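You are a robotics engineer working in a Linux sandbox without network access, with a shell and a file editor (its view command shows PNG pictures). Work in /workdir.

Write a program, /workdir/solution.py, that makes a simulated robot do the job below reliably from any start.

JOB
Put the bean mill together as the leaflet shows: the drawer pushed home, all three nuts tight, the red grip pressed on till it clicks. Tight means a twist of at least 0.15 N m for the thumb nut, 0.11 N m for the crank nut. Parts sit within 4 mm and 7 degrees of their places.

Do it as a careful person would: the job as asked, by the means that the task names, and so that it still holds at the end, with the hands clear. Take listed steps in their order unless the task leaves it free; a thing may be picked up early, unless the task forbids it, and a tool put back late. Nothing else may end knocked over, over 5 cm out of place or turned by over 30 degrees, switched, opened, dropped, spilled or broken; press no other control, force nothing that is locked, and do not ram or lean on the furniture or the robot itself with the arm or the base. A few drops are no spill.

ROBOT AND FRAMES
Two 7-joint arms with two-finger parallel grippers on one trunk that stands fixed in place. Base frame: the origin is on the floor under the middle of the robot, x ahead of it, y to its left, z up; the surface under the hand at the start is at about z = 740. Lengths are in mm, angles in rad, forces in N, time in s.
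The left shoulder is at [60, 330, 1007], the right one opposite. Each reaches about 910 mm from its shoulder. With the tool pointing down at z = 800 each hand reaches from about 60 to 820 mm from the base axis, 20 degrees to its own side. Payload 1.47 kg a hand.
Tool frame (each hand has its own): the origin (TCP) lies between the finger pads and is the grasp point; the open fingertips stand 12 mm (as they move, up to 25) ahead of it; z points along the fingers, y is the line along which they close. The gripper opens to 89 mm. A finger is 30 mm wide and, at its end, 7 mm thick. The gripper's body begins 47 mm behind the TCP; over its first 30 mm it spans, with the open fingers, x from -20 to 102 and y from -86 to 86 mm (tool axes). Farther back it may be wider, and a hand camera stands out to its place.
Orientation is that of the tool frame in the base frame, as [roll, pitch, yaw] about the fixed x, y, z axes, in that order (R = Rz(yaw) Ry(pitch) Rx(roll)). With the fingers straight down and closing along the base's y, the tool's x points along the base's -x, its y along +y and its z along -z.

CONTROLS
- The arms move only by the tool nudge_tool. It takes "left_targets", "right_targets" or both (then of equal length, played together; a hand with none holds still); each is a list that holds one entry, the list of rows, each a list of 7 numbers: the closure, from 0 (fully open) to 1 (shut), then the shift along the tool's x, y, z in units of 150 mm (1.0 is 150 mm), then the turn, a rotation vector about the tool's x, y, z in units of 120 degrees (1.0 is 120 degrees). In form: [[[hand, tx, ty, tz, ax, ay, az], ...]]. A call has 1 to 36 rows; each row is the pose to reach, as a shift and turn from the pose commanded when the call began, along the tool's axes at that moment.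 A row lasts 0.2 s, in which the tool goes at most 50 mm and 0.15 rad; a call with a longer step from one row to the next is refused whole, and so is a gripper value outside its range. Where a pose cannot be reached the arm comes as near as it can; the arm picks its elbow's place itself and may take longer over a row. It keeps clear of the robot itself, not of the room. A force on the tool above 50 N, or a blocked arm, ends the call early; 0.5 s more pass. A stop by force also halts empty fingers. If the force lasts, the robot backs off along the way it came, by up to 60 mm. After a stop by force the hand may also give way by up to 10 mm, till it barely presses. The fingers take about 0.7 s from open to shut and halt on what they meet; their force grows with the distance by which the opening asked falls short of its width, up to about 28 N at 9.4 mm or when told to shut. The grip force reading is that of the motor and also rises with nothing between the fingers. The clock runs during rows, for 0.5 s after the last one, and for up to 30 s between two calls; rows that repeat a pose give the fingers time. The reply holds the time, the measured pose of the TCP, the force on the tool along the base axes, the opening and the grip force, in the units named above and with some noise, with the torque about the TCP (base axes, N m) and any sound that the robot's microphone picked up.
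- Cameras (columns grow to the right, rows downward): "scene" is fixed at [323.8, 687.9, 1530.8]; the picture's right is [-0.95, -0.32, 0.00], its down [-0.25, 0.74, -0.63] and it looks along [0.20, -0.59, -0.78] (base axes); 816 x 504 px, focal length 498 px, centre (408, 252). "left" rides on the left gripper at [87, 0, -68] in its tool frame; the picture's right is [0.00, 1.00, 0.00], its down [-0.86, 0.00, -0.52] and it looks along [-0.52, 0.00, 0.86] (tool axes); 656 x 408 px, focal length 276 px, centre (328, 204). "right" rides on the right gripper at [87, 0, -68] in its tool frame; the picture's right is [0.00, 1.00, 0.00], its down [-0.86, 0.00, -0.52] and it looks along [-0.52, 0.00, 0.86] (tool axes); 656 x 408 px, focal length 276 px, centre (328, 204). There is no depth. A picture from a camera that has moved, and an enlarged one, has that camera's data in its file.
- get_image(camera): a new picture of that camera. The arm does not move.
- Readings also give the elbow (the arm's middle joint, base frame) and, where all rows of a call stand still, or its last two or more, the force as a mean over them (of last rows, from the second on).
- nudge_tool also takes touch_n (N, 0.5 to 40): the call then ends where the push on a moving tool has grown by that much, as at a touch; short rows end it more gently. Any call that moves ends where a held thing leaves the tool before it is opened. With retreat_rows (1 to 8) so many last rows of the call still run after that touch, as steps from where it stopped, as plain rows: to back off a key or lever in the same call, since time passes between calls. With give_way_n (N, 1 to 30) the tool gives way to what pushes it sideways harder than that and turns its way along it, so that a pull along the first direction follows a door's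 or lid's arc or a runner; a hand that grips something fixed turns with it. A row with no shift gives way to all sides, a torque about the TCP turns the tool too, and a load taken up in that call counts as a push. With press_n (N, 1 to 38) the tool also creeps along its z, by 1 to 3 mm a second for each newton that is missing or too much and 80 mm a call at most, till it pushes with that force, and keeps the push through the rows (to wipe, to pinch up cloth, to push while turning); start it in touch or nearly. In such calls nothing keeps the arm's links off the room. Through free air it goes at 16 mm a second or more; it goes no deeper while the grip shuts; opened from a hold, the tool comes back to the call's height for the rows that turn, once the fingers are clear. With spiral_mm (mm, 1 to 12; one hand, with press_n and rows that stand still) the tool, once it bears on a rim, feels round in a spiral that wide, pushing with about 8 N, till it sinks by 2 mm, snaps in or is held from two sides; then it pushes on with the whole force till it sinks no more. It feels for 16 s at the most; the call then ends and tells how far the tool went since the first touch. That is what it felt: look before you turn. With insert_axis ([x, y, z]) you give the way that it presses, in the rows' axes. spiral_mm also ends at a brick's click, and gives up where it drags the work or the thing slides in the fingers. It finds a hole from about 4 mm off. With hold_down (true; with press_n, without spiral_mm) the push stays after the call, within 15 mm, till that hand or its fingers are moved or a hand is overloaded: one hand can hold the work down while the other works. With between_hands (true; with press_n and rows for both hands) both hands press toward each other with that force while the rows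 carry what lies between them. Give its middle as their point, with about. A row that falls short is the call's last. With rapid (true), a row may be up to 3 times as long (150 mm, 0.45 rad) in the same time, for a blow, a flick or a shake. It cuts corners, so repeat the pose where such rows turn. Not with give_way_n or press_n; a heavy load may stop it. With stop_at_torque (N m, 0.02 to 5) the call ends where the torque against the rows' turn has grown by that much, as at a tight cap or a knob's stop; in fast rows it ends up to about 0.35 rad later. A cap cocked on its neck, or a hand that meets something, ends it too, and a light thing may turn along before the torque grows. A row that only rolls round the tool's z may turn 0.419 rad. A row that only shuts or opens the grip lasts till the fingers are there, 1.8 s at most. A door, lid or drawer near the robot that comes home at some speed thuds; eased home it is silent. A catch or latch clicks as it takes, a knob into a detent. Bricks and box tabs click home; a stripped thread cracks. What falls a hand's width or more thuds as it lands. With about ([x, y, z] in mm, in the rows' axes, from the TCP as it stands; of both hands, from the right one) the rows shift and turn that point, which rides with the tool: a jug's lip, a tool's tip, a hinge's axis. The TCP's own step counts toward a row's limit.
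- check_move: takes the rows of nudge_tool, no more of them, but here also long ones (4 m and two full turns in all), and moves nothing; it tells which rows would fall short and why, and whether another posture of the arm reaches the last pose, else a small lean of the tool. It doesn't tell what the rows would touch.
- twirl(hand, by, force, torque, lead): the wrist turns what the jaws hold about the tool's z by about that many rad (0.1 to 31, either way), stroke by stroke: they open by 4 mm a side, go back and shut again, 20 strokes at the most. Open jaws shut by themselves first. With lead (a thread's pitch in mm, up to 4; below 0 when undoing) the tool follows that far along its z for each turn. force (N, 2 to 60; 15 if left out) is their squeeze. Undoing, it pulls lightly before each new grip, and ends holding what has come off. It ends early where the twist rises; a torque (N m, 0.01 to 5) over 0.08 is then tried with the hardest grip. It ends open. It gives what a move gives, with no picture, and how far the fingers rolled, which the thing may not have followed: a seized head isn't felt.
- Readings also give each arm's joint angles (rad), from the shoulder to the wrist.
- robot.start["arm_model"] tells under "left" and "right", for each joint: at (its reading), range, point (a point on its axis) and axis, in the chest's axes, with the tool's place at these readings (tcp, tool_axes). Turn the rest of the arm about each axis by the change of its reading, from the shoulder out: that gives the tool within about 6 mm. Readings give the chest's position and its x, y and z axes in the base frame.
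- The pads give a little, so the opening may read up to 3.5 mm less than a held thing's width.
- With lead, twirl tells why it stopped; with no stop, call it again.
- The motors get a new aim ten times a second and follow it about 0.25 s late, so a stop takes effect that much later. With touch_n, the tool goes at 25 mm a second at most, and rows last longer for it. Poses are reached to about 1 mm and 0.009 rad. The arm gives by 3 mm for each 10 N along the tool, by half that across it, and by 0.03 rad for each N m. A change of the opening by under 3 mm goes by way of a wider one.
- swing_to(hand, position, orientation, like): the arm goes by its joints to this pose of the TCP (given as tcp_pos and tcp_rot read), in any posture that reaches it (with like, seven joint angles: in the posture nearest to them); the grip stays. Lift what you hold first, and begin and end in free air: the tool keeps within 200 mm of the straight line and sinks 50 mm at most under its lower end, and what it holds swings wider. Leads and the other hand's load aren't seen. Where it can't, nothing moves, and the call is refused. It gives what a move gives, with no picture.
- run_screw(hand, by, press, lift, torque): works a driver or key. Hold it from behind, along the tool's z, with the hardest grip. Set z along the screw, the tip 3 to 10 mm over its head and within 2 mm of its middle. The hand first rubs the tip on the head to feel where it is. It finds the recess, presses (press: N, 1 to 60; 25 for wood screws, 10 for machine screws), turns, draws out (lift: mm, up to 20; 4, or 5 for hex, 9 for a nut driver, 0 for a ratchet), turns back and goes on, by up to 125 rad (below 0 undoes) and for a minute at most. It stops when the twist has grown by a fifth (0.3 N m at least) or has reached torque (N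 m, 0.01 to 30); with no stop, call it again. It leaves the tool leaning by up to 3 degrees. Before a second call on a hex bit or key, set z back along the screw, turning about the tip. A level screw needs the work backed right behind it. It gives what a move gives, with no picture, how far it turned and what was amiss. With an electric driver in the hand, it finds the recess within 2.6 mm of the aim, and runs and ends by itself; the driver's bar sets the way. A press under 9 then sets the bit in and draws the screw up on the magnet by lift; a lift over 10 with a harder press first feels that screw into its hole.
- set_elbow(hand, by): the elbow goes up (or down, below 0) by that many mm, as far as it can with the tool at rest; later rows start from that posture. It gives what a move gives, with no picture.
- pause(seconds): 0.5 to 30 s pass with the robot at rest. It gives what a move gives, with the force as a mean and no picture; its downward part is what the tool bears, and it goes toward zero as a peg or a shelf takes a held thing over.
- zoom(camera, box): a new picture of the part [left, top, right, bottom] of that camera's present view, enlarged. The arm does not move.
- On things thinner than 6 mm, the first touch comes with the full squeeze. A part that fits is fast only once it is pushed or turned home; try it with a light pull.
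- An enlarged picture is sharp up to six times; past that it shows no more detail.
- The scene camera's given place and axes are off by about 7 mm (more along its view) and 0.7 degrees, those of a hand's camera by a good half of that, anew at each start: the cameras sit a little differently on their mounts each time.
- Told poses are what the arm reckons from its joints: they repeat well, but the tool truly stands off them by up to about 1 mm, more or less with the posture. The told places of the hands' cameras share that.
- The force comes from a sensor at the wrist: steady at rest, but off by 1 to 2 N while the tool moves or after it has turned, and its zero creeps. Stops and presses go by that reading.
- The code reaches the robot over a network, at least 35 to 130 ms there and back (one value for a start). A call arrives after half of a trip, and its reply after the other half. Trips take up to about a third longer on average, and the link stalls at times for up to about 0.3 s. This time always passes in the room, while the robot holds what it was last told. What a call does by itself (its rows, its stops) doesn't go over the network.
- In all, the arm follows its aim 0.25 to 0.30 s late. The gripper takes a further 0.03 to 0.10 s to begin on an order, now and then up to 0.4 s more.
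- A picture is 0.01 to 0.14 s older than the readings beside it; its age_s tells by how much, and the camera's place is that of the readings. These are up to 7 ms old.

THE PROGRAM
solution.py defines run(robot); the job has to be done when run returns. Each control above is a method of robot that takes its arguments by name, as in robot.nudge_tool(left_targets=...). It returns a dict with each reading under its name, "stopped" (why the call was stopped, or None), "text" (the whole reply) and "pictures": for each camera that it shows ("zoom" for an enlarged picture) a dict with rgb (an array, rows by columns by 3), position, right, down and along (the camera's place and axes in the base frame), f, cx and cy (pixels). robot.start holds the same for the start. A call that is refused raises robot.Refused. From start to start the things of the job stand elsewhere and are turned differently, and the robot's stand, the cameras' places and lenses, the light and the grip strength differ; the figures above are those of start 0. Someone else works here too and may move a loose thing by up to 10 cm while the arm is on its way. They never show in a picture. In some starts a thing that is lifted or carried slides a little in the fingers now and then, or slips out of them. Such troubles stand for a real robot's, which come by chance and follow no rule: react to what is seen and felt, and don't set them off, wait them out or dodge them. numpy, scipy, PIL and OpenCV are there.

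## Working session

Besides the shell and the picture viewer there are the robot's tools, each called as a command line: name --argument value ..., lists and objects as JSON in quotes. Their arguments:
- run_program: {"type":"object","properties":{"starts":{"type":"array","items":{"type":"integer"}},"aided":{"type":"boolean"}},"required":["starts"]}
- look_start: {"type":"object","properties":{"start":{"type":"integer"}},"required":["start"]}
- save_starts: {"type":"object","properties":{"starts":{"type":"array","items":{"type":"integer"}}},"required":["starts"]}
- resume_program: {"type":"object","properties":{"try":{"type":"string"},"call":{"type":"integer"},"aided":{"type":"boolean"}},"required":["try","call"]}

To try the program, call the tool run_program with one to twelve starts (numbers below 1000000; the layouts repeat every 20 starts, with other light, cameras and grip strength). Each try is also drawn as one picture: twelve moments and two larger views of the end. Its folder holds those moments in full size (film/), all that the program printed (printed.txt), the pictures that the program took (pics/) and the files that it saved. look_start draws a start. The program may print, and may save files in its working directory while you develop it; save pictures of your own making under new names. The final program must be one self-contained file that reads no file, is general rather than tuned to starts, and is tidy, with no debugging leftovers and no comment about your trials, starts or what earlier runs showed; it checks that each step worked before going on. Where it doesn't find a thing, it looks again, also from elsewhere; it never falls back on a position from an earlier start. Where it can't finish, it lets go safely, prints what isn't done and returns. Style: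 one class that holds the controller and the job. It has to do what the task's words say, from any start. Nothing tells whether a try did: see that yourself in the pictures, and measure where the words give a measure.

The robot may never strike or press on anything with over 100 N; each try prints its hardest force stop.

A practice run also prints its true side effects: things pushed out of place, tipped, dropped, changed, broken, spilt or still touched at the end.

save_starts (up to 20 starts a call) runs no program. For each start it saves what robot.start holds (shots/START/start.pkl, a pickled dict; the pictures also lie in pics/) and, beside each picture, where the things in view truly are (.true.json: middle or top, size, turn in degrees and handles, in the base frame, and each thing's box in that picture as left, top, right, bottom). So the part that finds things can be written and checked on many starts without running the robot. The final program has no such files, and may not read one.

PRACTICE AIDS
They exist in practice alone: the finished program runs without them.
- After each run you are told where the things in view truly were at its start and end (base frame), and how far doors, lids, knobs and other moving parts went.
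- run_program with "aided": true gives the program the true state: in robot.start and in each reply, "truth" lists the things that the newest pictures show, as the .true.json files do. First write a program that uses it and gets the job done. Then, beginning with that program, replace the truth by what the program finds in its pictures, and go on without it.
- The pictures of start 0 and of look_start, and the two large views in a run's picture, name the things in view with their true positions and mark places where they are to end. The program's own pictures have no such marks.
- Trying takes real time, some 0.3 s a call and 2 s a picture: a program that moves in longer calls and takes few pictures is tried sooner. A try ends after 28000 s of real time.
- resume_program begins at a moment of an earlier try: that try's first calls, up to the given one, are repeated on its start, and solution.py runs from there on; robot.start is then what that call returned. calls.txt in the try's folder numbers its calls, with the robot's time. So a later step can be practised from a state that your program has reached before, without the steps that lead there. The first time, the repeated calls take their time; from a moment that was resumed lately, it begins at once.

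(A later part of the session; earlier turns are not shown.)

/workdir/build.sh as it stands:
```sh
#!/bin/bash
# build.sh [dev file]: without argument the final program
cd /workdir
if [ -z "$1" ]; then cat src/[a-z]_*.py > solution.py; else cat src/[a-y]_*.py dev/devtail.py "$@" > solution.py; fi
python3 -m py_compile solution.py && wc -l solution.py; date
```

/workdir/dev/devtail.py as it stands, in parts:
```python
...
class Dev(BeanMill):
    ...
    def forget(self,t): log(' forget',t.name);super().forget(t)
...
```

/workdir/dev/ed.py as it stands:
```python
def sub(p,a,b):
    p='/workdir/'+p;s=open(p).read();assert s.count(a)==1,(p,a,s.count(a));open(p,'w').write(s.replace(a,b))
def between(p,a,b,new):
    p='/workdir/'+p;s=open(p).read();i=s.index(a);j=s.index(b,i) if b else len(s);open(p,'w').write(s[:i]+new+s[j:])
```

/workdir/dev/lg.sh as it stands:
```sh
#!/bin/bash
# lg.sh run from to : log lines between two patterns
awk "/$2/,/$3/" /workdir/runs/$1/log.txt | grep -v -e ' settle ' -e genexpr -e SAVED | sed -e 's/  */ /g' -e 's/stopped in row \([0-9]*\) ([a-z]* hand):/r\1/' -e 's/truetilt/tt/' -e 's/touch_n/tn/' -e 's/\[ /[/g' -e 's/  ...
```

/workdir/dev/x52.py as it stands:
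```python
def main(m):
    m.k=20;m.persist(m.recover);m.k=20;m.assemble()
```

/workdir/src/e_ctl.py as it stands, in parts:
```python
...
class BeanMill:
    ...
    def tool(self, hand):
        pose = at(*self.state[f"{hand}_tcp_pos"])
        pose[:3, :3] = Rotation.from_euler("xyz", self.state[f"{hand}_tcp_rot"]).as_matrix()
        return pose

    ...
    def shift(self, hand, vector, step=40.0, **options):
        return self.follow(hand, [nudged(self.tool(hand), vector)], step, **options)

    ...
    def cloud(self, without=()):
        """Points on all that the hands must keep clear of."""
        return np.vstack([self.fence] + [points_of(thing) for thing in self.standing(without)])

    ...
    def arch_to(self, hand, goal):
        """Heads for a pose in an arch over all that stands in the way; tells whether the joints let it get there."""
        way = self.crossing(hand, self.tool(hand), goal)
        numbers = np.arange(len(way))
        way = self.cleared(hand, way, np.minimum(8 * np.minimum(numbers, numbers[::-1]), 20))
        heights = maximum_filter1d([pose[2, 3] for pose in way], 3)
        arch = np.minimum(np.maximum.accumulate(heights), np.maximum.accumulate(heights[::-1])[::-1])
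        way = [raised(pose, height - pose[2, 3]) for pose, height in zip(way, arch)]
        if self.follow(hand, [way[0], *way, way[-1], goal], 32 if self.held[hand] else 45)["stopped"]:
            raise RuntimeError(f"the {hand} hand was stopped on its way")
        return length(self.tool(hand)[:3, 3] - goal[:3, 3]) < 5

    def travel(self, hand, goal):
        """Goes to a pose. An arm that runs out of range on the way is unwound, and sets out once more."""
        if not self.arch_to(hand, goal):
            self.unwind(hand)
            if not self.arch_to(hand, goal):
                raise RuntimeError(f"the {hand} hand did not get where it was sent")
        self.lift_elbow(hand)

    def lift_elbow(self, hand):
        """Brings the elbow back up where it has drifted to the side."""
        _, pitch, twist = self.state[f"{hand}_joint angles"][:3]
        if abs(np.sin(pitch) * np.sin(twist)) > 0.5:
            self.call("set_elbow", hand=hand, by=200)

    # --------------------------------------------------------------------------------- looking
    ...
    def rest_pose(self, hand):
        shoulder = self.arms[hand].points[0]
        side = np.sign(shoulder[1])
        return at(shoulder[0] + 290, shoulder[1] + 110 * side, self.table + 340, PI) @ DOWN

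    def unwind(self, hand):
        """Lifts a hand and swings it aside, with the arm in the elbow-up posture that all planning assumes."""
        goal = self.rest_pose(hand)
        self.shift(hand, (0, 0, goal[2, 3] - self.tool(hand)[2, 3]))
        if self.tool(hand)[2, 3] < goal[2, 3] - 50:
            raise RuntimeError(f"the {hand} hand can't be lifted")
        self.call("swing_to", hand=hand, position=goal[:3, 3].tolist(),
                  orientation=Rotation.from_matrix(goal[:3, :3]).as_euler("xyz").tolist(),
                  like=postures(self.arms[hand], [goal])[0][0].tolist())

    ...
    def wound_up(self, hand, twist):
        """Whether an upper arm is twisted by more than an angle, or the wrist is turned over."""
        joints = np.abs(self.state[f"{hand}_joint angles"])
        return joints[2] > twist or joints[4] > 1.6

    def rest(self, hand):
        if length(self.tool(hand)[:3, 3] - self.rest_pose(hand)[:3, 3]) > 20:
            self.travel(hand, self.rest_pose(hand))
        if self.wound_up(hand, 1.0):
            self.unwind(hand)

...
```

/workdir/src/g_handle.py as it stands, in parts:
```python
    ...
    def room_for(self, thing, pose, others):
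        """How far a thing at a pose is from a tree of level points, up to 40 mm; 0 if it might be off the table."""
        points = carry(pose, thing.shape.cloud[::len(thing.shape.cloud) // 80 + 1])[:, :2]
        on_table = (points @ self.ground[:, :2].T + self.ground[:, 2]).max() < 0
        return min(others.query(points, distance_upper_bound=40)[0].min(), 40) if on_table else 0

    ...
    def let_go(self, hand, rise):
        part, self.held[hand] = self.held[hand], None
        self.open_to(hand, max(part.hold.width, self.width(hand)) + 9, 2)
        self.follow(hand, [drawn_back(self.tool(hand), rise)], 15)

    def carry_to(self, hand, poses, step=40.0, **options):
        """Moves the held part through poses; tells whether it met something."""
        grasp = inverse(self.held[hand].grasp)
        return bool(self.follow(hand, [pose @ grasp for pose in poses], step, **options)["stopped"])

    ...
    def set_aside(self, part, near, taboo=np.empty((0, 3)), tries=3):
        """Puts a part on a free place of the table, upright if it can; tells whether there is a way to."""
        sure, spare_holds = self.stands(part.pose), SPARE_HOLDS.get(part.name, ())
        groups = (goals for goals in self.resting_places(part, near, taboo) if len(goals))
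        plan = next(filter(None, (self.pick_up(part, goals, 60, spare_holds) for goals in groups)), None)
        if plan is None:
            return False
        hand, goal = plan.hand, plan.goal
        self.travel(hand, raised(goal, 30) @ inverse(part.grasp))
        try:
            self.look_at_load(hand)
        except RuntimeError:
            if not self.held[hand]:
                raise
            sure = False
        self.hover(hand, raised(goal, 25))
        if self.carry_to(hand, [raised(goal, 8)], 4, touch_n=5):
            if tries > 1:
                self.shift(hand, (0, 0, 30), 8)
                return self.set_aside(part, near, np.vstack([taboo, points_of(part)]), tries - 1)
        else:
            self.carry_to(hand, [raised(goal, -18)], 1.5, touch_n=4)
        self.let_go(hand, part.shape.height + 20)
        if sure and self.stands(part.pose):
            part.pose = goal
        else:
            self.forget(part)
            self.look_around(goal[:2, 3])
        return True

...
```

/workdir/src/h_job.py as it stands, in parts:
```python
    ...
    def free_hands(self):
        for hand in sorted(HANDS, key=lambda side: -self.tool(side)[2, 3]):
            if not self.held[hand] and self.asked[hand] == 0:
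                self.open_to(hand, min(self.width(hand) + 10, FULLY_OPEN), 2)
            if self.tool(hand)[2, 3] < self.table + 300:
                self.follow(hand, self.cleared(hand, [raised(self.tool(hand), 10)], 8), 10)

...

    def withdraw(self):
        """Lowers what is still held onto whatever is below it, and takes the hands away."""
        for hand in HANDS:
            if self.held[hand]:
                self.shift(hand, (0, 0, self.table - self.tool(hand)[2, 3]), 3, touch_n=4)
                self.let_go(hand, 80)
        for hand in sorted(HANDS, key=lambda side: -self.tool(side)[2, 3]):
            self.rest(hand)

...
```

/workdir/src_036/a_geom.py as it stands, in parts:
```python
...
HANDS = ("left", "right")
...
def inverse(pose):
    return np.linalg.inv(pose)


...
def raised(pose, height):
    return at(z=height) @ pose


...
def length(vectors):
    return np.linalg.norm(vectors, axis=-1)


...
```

View /workdir/runs/037_start131/film.png

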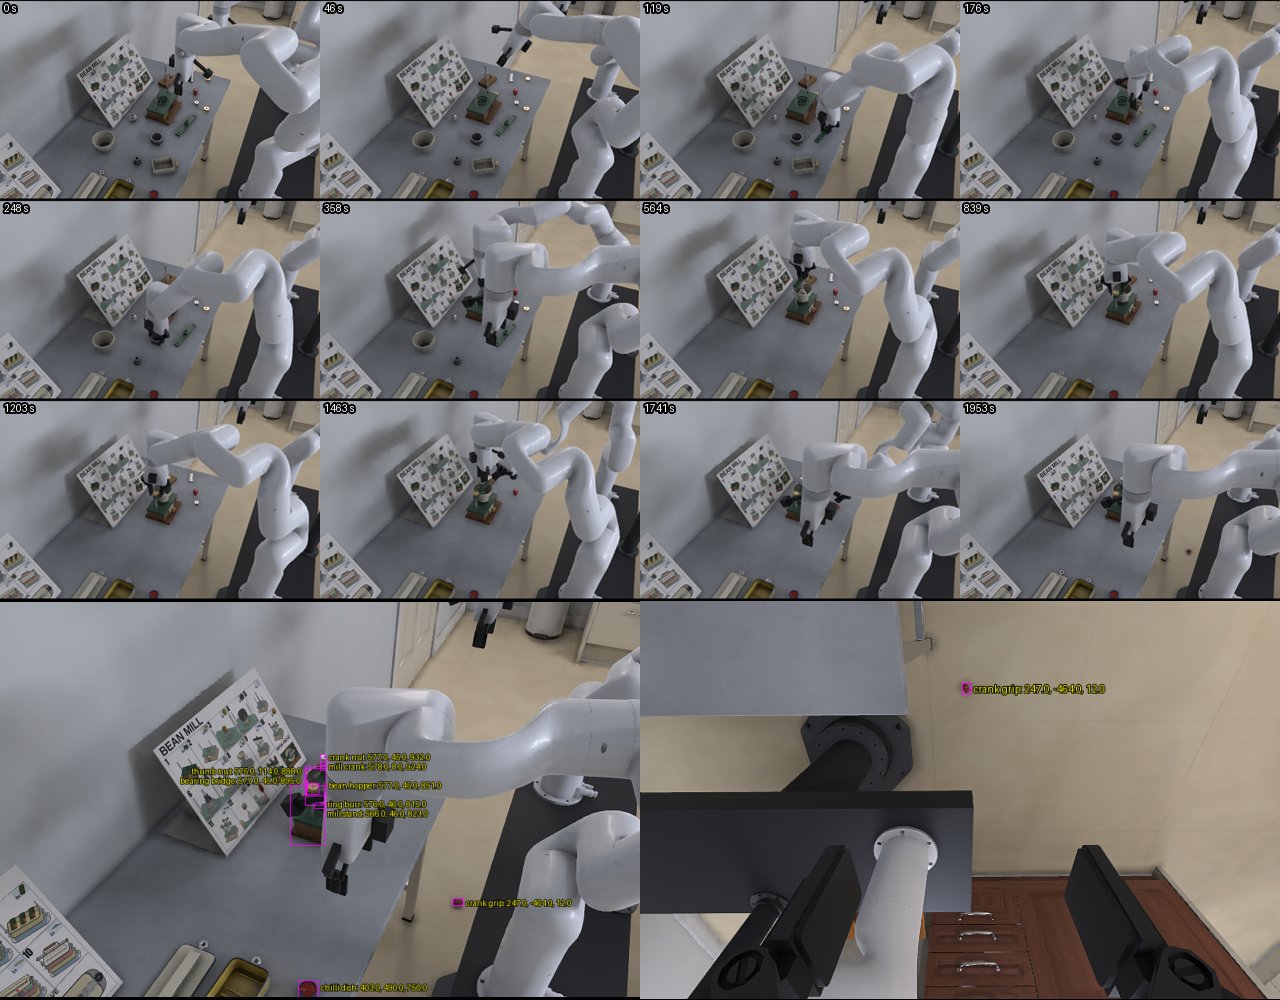

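```bash
cd /workdir; python3 - <<'E'
exec(open('/workdir/dev/ed.py').read())
between('src/e_ctl.py','''        return length(self.tool(hand)[:3, 3] - goal[:3, 3]) < 5
''','    def lift_elbow','''        self.lift_elbow(hand)
        return length(self.tool(hand)[:3, 3] - goal[:3, 3]) < 5

    def travel(self, hand, goal):
        if not self.arch_to(hand, goal):
            raise RuntimeError(f"the {hand} hand did not get where it was sent")

''')
sub('src/e_ctl.py','"""Lifts a hand and swings it aside, with','"""Lifts an empty hand and swings it aside, with')
sub('src/e_ctl.py','''        if length(self.tool(hand)[:3, 3] - self.rest_pose(hand)[:3, 3]) > 20:
            self.travel(hand, self.rest_pose(hand))
        if self.wound_up(hand, 1.0):
''','''        goal = self.rest_pose(hand)
        there = length(self.tool(hand)[:3, 3] - goal[:3, 3]) < 20 or self.arch_to(hand, goal)
        if not there or self.wound_up(hand, 1.0):
''')
sub('src/g_handle.py','''        self.travel(hand, raised(goal, 30) @ inverse(part.grasp))
        try:
''','''        if not self.arch_to(hand, raised(goal, 30) @ inverse(part.grasp)):
            if self.room_for(part, part.pose, cKDTree(self.cloud()[:, :2])) > 3:
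                self.lay_down(hand)
            raise RuntimeError(f"the {hand} arm ran out of range with the {part.name}")
        try:
''')
sub('src/g_handle.py','''    def carry_to(self''','''    def lay_down(self, hand):
        """Lowers the held part just as it is onto whatever is below it, and lets go."""
        part = self.held[hand]
        self.shift(hand, (0, 0, self.table - self.tool(hand)[2, 3]), 3, touch_n=4)
        self.let_go(hand, 60)
        self.forget(part)

    def carry_to(self''')
between('src/h_job.py','    def withdraw(self):','''        for hand in sorted(HANDS, key=lambda side: -self.tool(side)[2, 3]):
            self.rest''','''    def withdraw(self):
        for hand in HANDS:
            if self.held[hand]:
                self.lay_down(hand)
''')
E
./resume.sh 036_start131 607 dev/x52.py
```

```text
2132 solution.py
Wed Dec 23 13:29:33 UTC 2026
```

resume_program --try "036_start131" --call 607

```text
start 131: the program ran to its end; ended at 2071 s after 83 calls; force stops 0; side effects: none; picture: runs/038_start131/film.png
truly, at the start (base frame, mm): mill stand middle [567.0, 46.0, 823.0], turned -89.0 degrees; meal drawer middle [419.0, 354.0, 756.0], turned -55.0 degrees; bearing bush middle [556.0, -85.0, 750.0], turned -47.0 degrees; mill spindle middle [651.0, -151.0, 817.0], turned -101.0 degrees; cone burr middle [535.0, 379.0, 754.0], turned 66.0 degrees; ring burr middle [514.0, 238.0, 753.0], turned 41.0 degrees; feed auger middle [676.0, 170.0, 756.0], turned 124.0 degrees; bean hopper middle [702.0, 370.0, 769.0], turned 89.0 degrees; bearing bridge middle [427.0, 94.0, 755.0], turned -101.0 degrees; mill crank middle [541.0, -277.0, 752.0], turned -74.0 degrees; thumb nut middle [446.0, -293.0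, 747.0], turned 49.0 degrees; thumb nut middle [375.0, -48.0, 747.0], turned 86.0 degrees; crank nut middle [436.0, -69.0, 748.0], turned -75.0 degrees; crank grip middle [469.0, -145.0, 757.0], turned 89.0 degrees; spindle block middle [646.0, -175.0, 752.0], turned -101.0 degrees; chilli dish middle [403.0, 490.0, 750.0], turned 90.0 degrees
truly, at the end (base frame, mm): mill stand middle [566.0, 46.0, 823.0], turned -89.0 degrees; ring burr middle [576.0, 46.0, 815.0], turned 91.0 degrees; bean hopper middle [577.0, 45.0, 851.0], turned 87.0 degrees; bearing bridge middle [577.0, 45.0, 895.0], turned -89.0 degrees; mill crank middle [578.0, 8.0, 923.0], turned -90.0 degrees; thumb nut middle [575.0, 114.0, 898.0], turned 160.0 degrees; crank nut middle [577.0, 44.0, 933.0], turned -102.0 degrees; crank grip middle [578.0, -31.0, 934.0], turned 29.0 degrees; chilli dish middle [403.0, 490.0, 750.0], turned 90.0 degrees; sauce pot lid middle [403.0, 564.0, 745.0], turned 90.0 degrees; sauce pot lid middle [403.0, 640.0, 745.0], turned 90.0 degrees; parcel tin middle [518.0, 580.0, 758.0], turned -91.0 degrees; sauce pot middle [403.0, 718.0, 751.0], turned 90.0 degrees
t1874 k20 Trouble: the right arm ran out of range with the grip.
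t2071 k23 The bean mill is assembled.
```

```bash
cd /workdir; dev/lg.sh 038_start131 'STEP' 'assembled' 170 | grep -v 'None' | head -64
```

```text
=== STEP 20 recover real 13
 #608 t1860 free_hands r [433. -28. 879.9] w25.0 F[0.2 -0.1 0.] 
 plan grip 0.0s right cost 2.4 tilt 0.86 goal [386.8 30.9 763.7] yaw -180.0 lean 90.0
 #609 t1868 arch_to r [394.5 -0.4 826.] w25.0 F[-0.6 -0.5 0.1] J[2.8 -2. -1.1 2. 1.5 -1.5 -3.1] e900 
 #610 t1869 lift_elbow r [395.4 -0.8 825.7] w25.0 F[-0.2 -0.5 -0.2] by=200 
 #611 t1871 lay_down r [393.1 -0.2 805.8] w25.0 F[-0.1 -0.2 0.1] tn=4 
 #612 t1873 open_to r [393.1 -0.2 805.8] w33.6 F[0.2 -0.2 0.2] 
 #613 t1874 let_go r [409.4 -0.8 863.8] w33.6 F[0.3 0.1 0.] 
 forget grip
!! Trouble: the right arm ran out of range with the grip. 
 #614 t1875 free_hands r [408.9 -1.4 873.] w33.6 F[0.2 0.1 0.] 
 #615 t1880 arch_to r [349.9 -439.1 1081.2] w33.6 F[0.3 0.3 0.3] J[1.5 -0.7 -1.1 1.9 2.5 -1.7 -2.7] e1238 
 #616 t1882 lift_elbow r [350.3 -439.5 1081.2] w33.6 F[0.5 0. 0.2] by=200 
 #617 t1882 unwind r [350.4 -439.5 1080.4] w33.6 F[0.4 0.2 0.4] J[1.3 -0.4 -1.2 1.8 2.8 -1.5 -3.] e1283 
 #618 t1889 unwind r [349.7 -440.4 1080.5] w33.6 F[0.4 0. 0.2] J[-0.7 -0.6 0.3 2.2 0.1 1.5 -0.5] e1278 
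 #619 t1893 arch_to r [389.4 -110.4 1083.1] w88.3 F[0.4 0.6 0.] J[-0.6 -0.9 0.8 2.2 0.6 1.3 0.1] e1218 
 #620 t1894 lift_elbow r [389.1 -110.8 1083.3] w88.3 F[0.3 0.3 0.] by=200 
 #622 t1897 arch_to r [388.2 -0.7 1085.] w88.3 F[0.1 0.2 0.1] J[0.2 -0.3 0.6 2. -0.1 1.1 0.8] e1301 
 #624 t1899 arch_to r [387.5 109. 1084.4] w88.3 F[0.7 0.5 0.] J[0.3 0.1 0.8 1.7 -0.4 1.3 1.2] e1293 
 #626 t1905 arch_to r [367.4 64.7 1085.] w88.3 F[0.6 0.4 0.1] J[0.2 -0.1 0.8 1.9 -0.2 1.2 1.] e1302 
 #628 t1908 arch_to r [365.3 -46.4 1085.3] w88.3 F[0.6 0.8 0.3] J[0.2 -0.5 0.5 2.2 0. 1.1 0.7] e1290 
 #630 t1910 arch_to r [367.4 -155.1 1084.9] w88.3 F[0.3 0.5 -0.1] J[0.2 -0.7 0.3 2.4 0. 1.2 0.5] e1266 
 examine grip pics..6 guess [380.5 -60.8 752.7] yaw 62.7 lean 90.0 -> 0.61 [380.9 -60.4 753.1] yaw 62.9 lean 90.0
 found grip [380.9 -60.4 752.7] yaw 62.9 lean 90.0
 #632 t1929 arch_to r [356. -265.6 1085.1] w88.3 F[0.6 0.6 -0.2] J[0.2 -0.9 0. 2.5 -0. 1.2 0.2] e1240 
 #634 t1932 arch_to r [356.2 -154.6 1085.8] w88.3 F[0.4 0.3 0.1] J[0.2 -0.7 0.3 2.4 0.1 1.2 0.5] e1264 
 #636 t1934 arch_to r [355.5 -45.2 1084.] w88.3 F[0.3 0.3 -0.1] J[0.2 -0.5 0.5 2.2 0. 1.2 0.7] e1289 
 fit grip in look_around pics [7, 8, 9] ok 0.56 moved [0.2 0.2 0.] [0. 0. 0.1] -> [381.1 -60.2 752.7] yaw 63.1 lean 90.0
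=== STEP 20 put_on_grip real 114
 #638 t1940 arch_to r [349.7 -439.8 1081.] w88.3 F[0.4 0.6 0.2] J[0.1 -0.6 -0.3 2.2 -0.2 1.5 -0.2] e1277 
 #639 t1945 arch_to l [577.9 44.9 1013.5] w89.0 F[-0.1 0.3 -0.8] J[0.4 0.4 0.2 1.4 -0.1 1.4 -0.2] e1254 
 fit stand in measure_stand pics [10] ok 0.62 moved [0.1 -0.3 0.] [0. 0. 0.] -> [577. 44.8 741.] yaw -89.0 lean 0.0
 fit crank in measure_crank pics [11] ok 0.44 moved [-0.1 0.2 0.1] [0. 0. -0.1] -> [577.1 45.3 911.6] yaw -88.7 lean 0.0
 plan grip 0.8s right cost 3.6 tilt 1.00 goal [410.4 -1.1 751.7] yaw 108.1 lean 4.1
 #642 t1954 arch_to l [348.4 439.6 1080.4] w88.3 F[-0.3 0.3 -0.4] J[-0. -0.6 -0.2 2.2 -0.1 1.5 -0.2] e1278 
 #643 t1960 arch_to r [394.4 -34.3 826.2] w38.4 F[0.7 0. 0.5] J[0.6 0.5 0.2 1.7 -0.3 1.5 -0.1] e1231 
 fit grip in measure_part pics [12] ok 0.57 moved [-3.2 -0.8 0.] [0. -0. 1.3] -> [377.8 -61. 752.7] yaw 64.3 lean 90.0
 #645 t1961 close_on r [390.3 -36.9 799.5] w38.4 F[0.4 -0.4 0.2] 
 #646 t1962 close_on r [389.8 -35. 774.5] w38.4 F[-0.1 -0.1 0.1] tn=6 
 #647 t1964 open_to r [389.5 -35.2 774.7] w25.0 F[0. 0. -0.1] 
 #648 t1966 pick_up r [389.5 -35.6 805.1] w25.0 F[0.3 -0.1 -0.5] tn=14 
 #649 t1971 arch_to r [416.4 -19.8 811.5] w25.0 F[-0.3 0.2 -1.] J[-0.3 0.5 0.8 2.3 1. 0.7 -2.4] e1253 
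 fit grip in set_aside pics [13] same 0.64 moved [-0. -0.7 -0.3] [0. 0. -0.] -> [410.5 -1.4 781.4] yaw 107.7 lean 4.0
 #651 t1972 hover r [416.5 -19.7 806.7] w25.0 F[-0.3 0.5 -0.7] 
 #652 t1974 set_aside r [416.5 -19.9 789.4] w25.0 F[-0.1 0. -0.1] tn=5 
 #653 t1978 set_aside r [416.3 -19.3 771.3] w25.0 F[0.3 0. 0.3] tn=4 r15 TOUCH 
 #654 t1979 open_to r [416.1 -19.2 771.3] w33.9 F[0.2 0.1 0.1] 
 #655 t1981 let_go r [415.5 -19.9 824.7] w33.9 F[-0.2 0. -0.3] 
 forget grip
 #656 t1986 arch_to r [391. -109.8 1085.9] w89.0 F[0.5 0.5 0.] J[-0.6 -0.9 0.8 2.2 0.6 1.3 0.] e1213 
 #657 t1988 lift_elbow r [390.8 -110. 1085.8] w89.0 F[0.5 0.4 0.] by=200 
 #659 t1990 arch_to r [388.6 -0.8 1084.4] w89.0 F[0.4 0.1 0.1] J[0.3 -0.3 0.6 2. -0.1 1.1 0.9] e1301 
 #661 t1993 arch_to r [388.4 108.5 1084.5] w89.0 F[0.4 0.2 0.2] J[0.3 0.1 0.7 1.6 -0.4 1.3 1.2] e1293 
 #663 t2002 arch_to r [350.2 -440.4 1080.2] w89.0 F[0.4 0.4 0.6] J[0. -0.6 -0.3 2.2 -0.2 1.5 -0.2] e1277 
 #664 t2006 arch_to l [392.2 112. 1084.9] w88.3 F[-0.6 0.5 -0.1] J[0.1 -0.6 0.4 2.3 0.1 1.1 0.5] e1282 
 #666 t2008 arch_to l [393.1 2.6 1084.8] w88.3 F[-0.9 0.7 0.2] J[0.1 -0.3 0.7 2. -0. 1.1 0.8] e1299 
 #668 t2011 arch_to l [391.7 -107.7 1084.7] w88.3 F[-0.4 0.1 -0.2] J[0.2 0.2 0.9 1.6 -0.4 1.3 1.2] e1292 
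 examine grip pics..19 guess [413.4 1.1 744.2] yaw 107.7 lean 4.0 -> 0.58 [411.8 -0.7 740.4] yaw 109.4 lean 4.2
 found grip [410.6 -1. 740.] yaw 109.4 lean 0.0
 plan grip 0.2s right cost 0.7 tilt 0.00 goal [578.9 -33.2 918.] yaw 106.3 lean 0.0
 #670 t2033 arch_to l [350.3 439.9 1079.8] w88.3 F[0.1 0.2 -0.6] J[-0.1 -0.6 -0.2 2.2 -0.1 1.5 -0.2] e1280 
 #671 t2039 arch_to r [408.3 -0.5 829.2] w38.4 F[0.7 0.2 0.4] J[0.5 0.2 0.2 2.2 -0.1 0.7 -0.1] e1280 
 fit grip in measure_part pics [20] ok 0.56 moved [-1.6 2.6 0.] [0. 0. 0.] -> [409. 1.6 740.] yaw 109.4 lean 0.0
 #673 t2040 close_on r [409.5 1.4 804.4] w38.4 F[0.3 -0.1 0.8] 
```

```bash
cd /workdir; (cd dev; OMP_NUM_THREADS=1 python3 dry.py 'range(2)'); ./build.sh; cp -r src src_039; cp solution.py final_039.py; awk 'length>120' solution.py; python3 -m pyflakes solution.py 2>&1 | head; sed -n 1,25p solution.py; ls runs | sed 's/.*start//' | sort -n | uniq | tr '\n' ' '
```

```text
The bean mill is assembled.
0 616s cpu23 tht:l ASIDE85 drr:l buh:r rir:l spe:r cor:l aur:l hor:l0.55 bre:l tht:l crk:l crt:l grp:l
The bean mill is assembled.
1 517s cpu18 crt:l ASIDE45 drr:l buh:l rir:l spe:r cor:l aur:l hor:l0.55 bre:l0.55 tht:l crk:r crt:l grp:r
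2038 solution.py
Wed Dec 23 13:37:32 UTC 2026
python3.13: No module named pyflakes
"""Assembles the bean mill with two arms.

Lengths are in mm and angles in rad. A pose is a 4 x 4 matrix. The parts are found, measured and
checked by fitting the edges of their shapes to pictures from the hand cameras.
"""
import re
from types import SimpleNamespace

import cv2
import numpy as np
from scipy.ndimage import maximum_filter1d
from scipy.spatial import ConvexHull, cKDTree
from scipy.spatial.transform import Rotation

PI = np.pi
HANDS = ("left", "right")


# ---------------------------------------------------------------------------------------- poses

def at(x=0.0, y=0.0, z=0.0, yaw=0.0):
    """Upright pose at a place."""
    c, s = np.cos(yaw), np.sin(yaw)
    return np.array([[c, -s, 0, x], [s, c, 0, y], [0, 0, 1, z], [0, 0, 0, 1]], float)

1 2 6 12 20 22 24 25 26 27 28 29 34 36 38 39 40 46 52 58 60 61 62 63 64 65 66 67 68 69 70 71 72 73 75 77 79 80 84 86 88 89 92 93 94 95 96 97 98 99 100 101 102 103 104 105 106 107 108 109 110 111 112 113 114 115 116 117 118 119 120 121 122 123 124 125 126 127 128 129 130 131 132 
```

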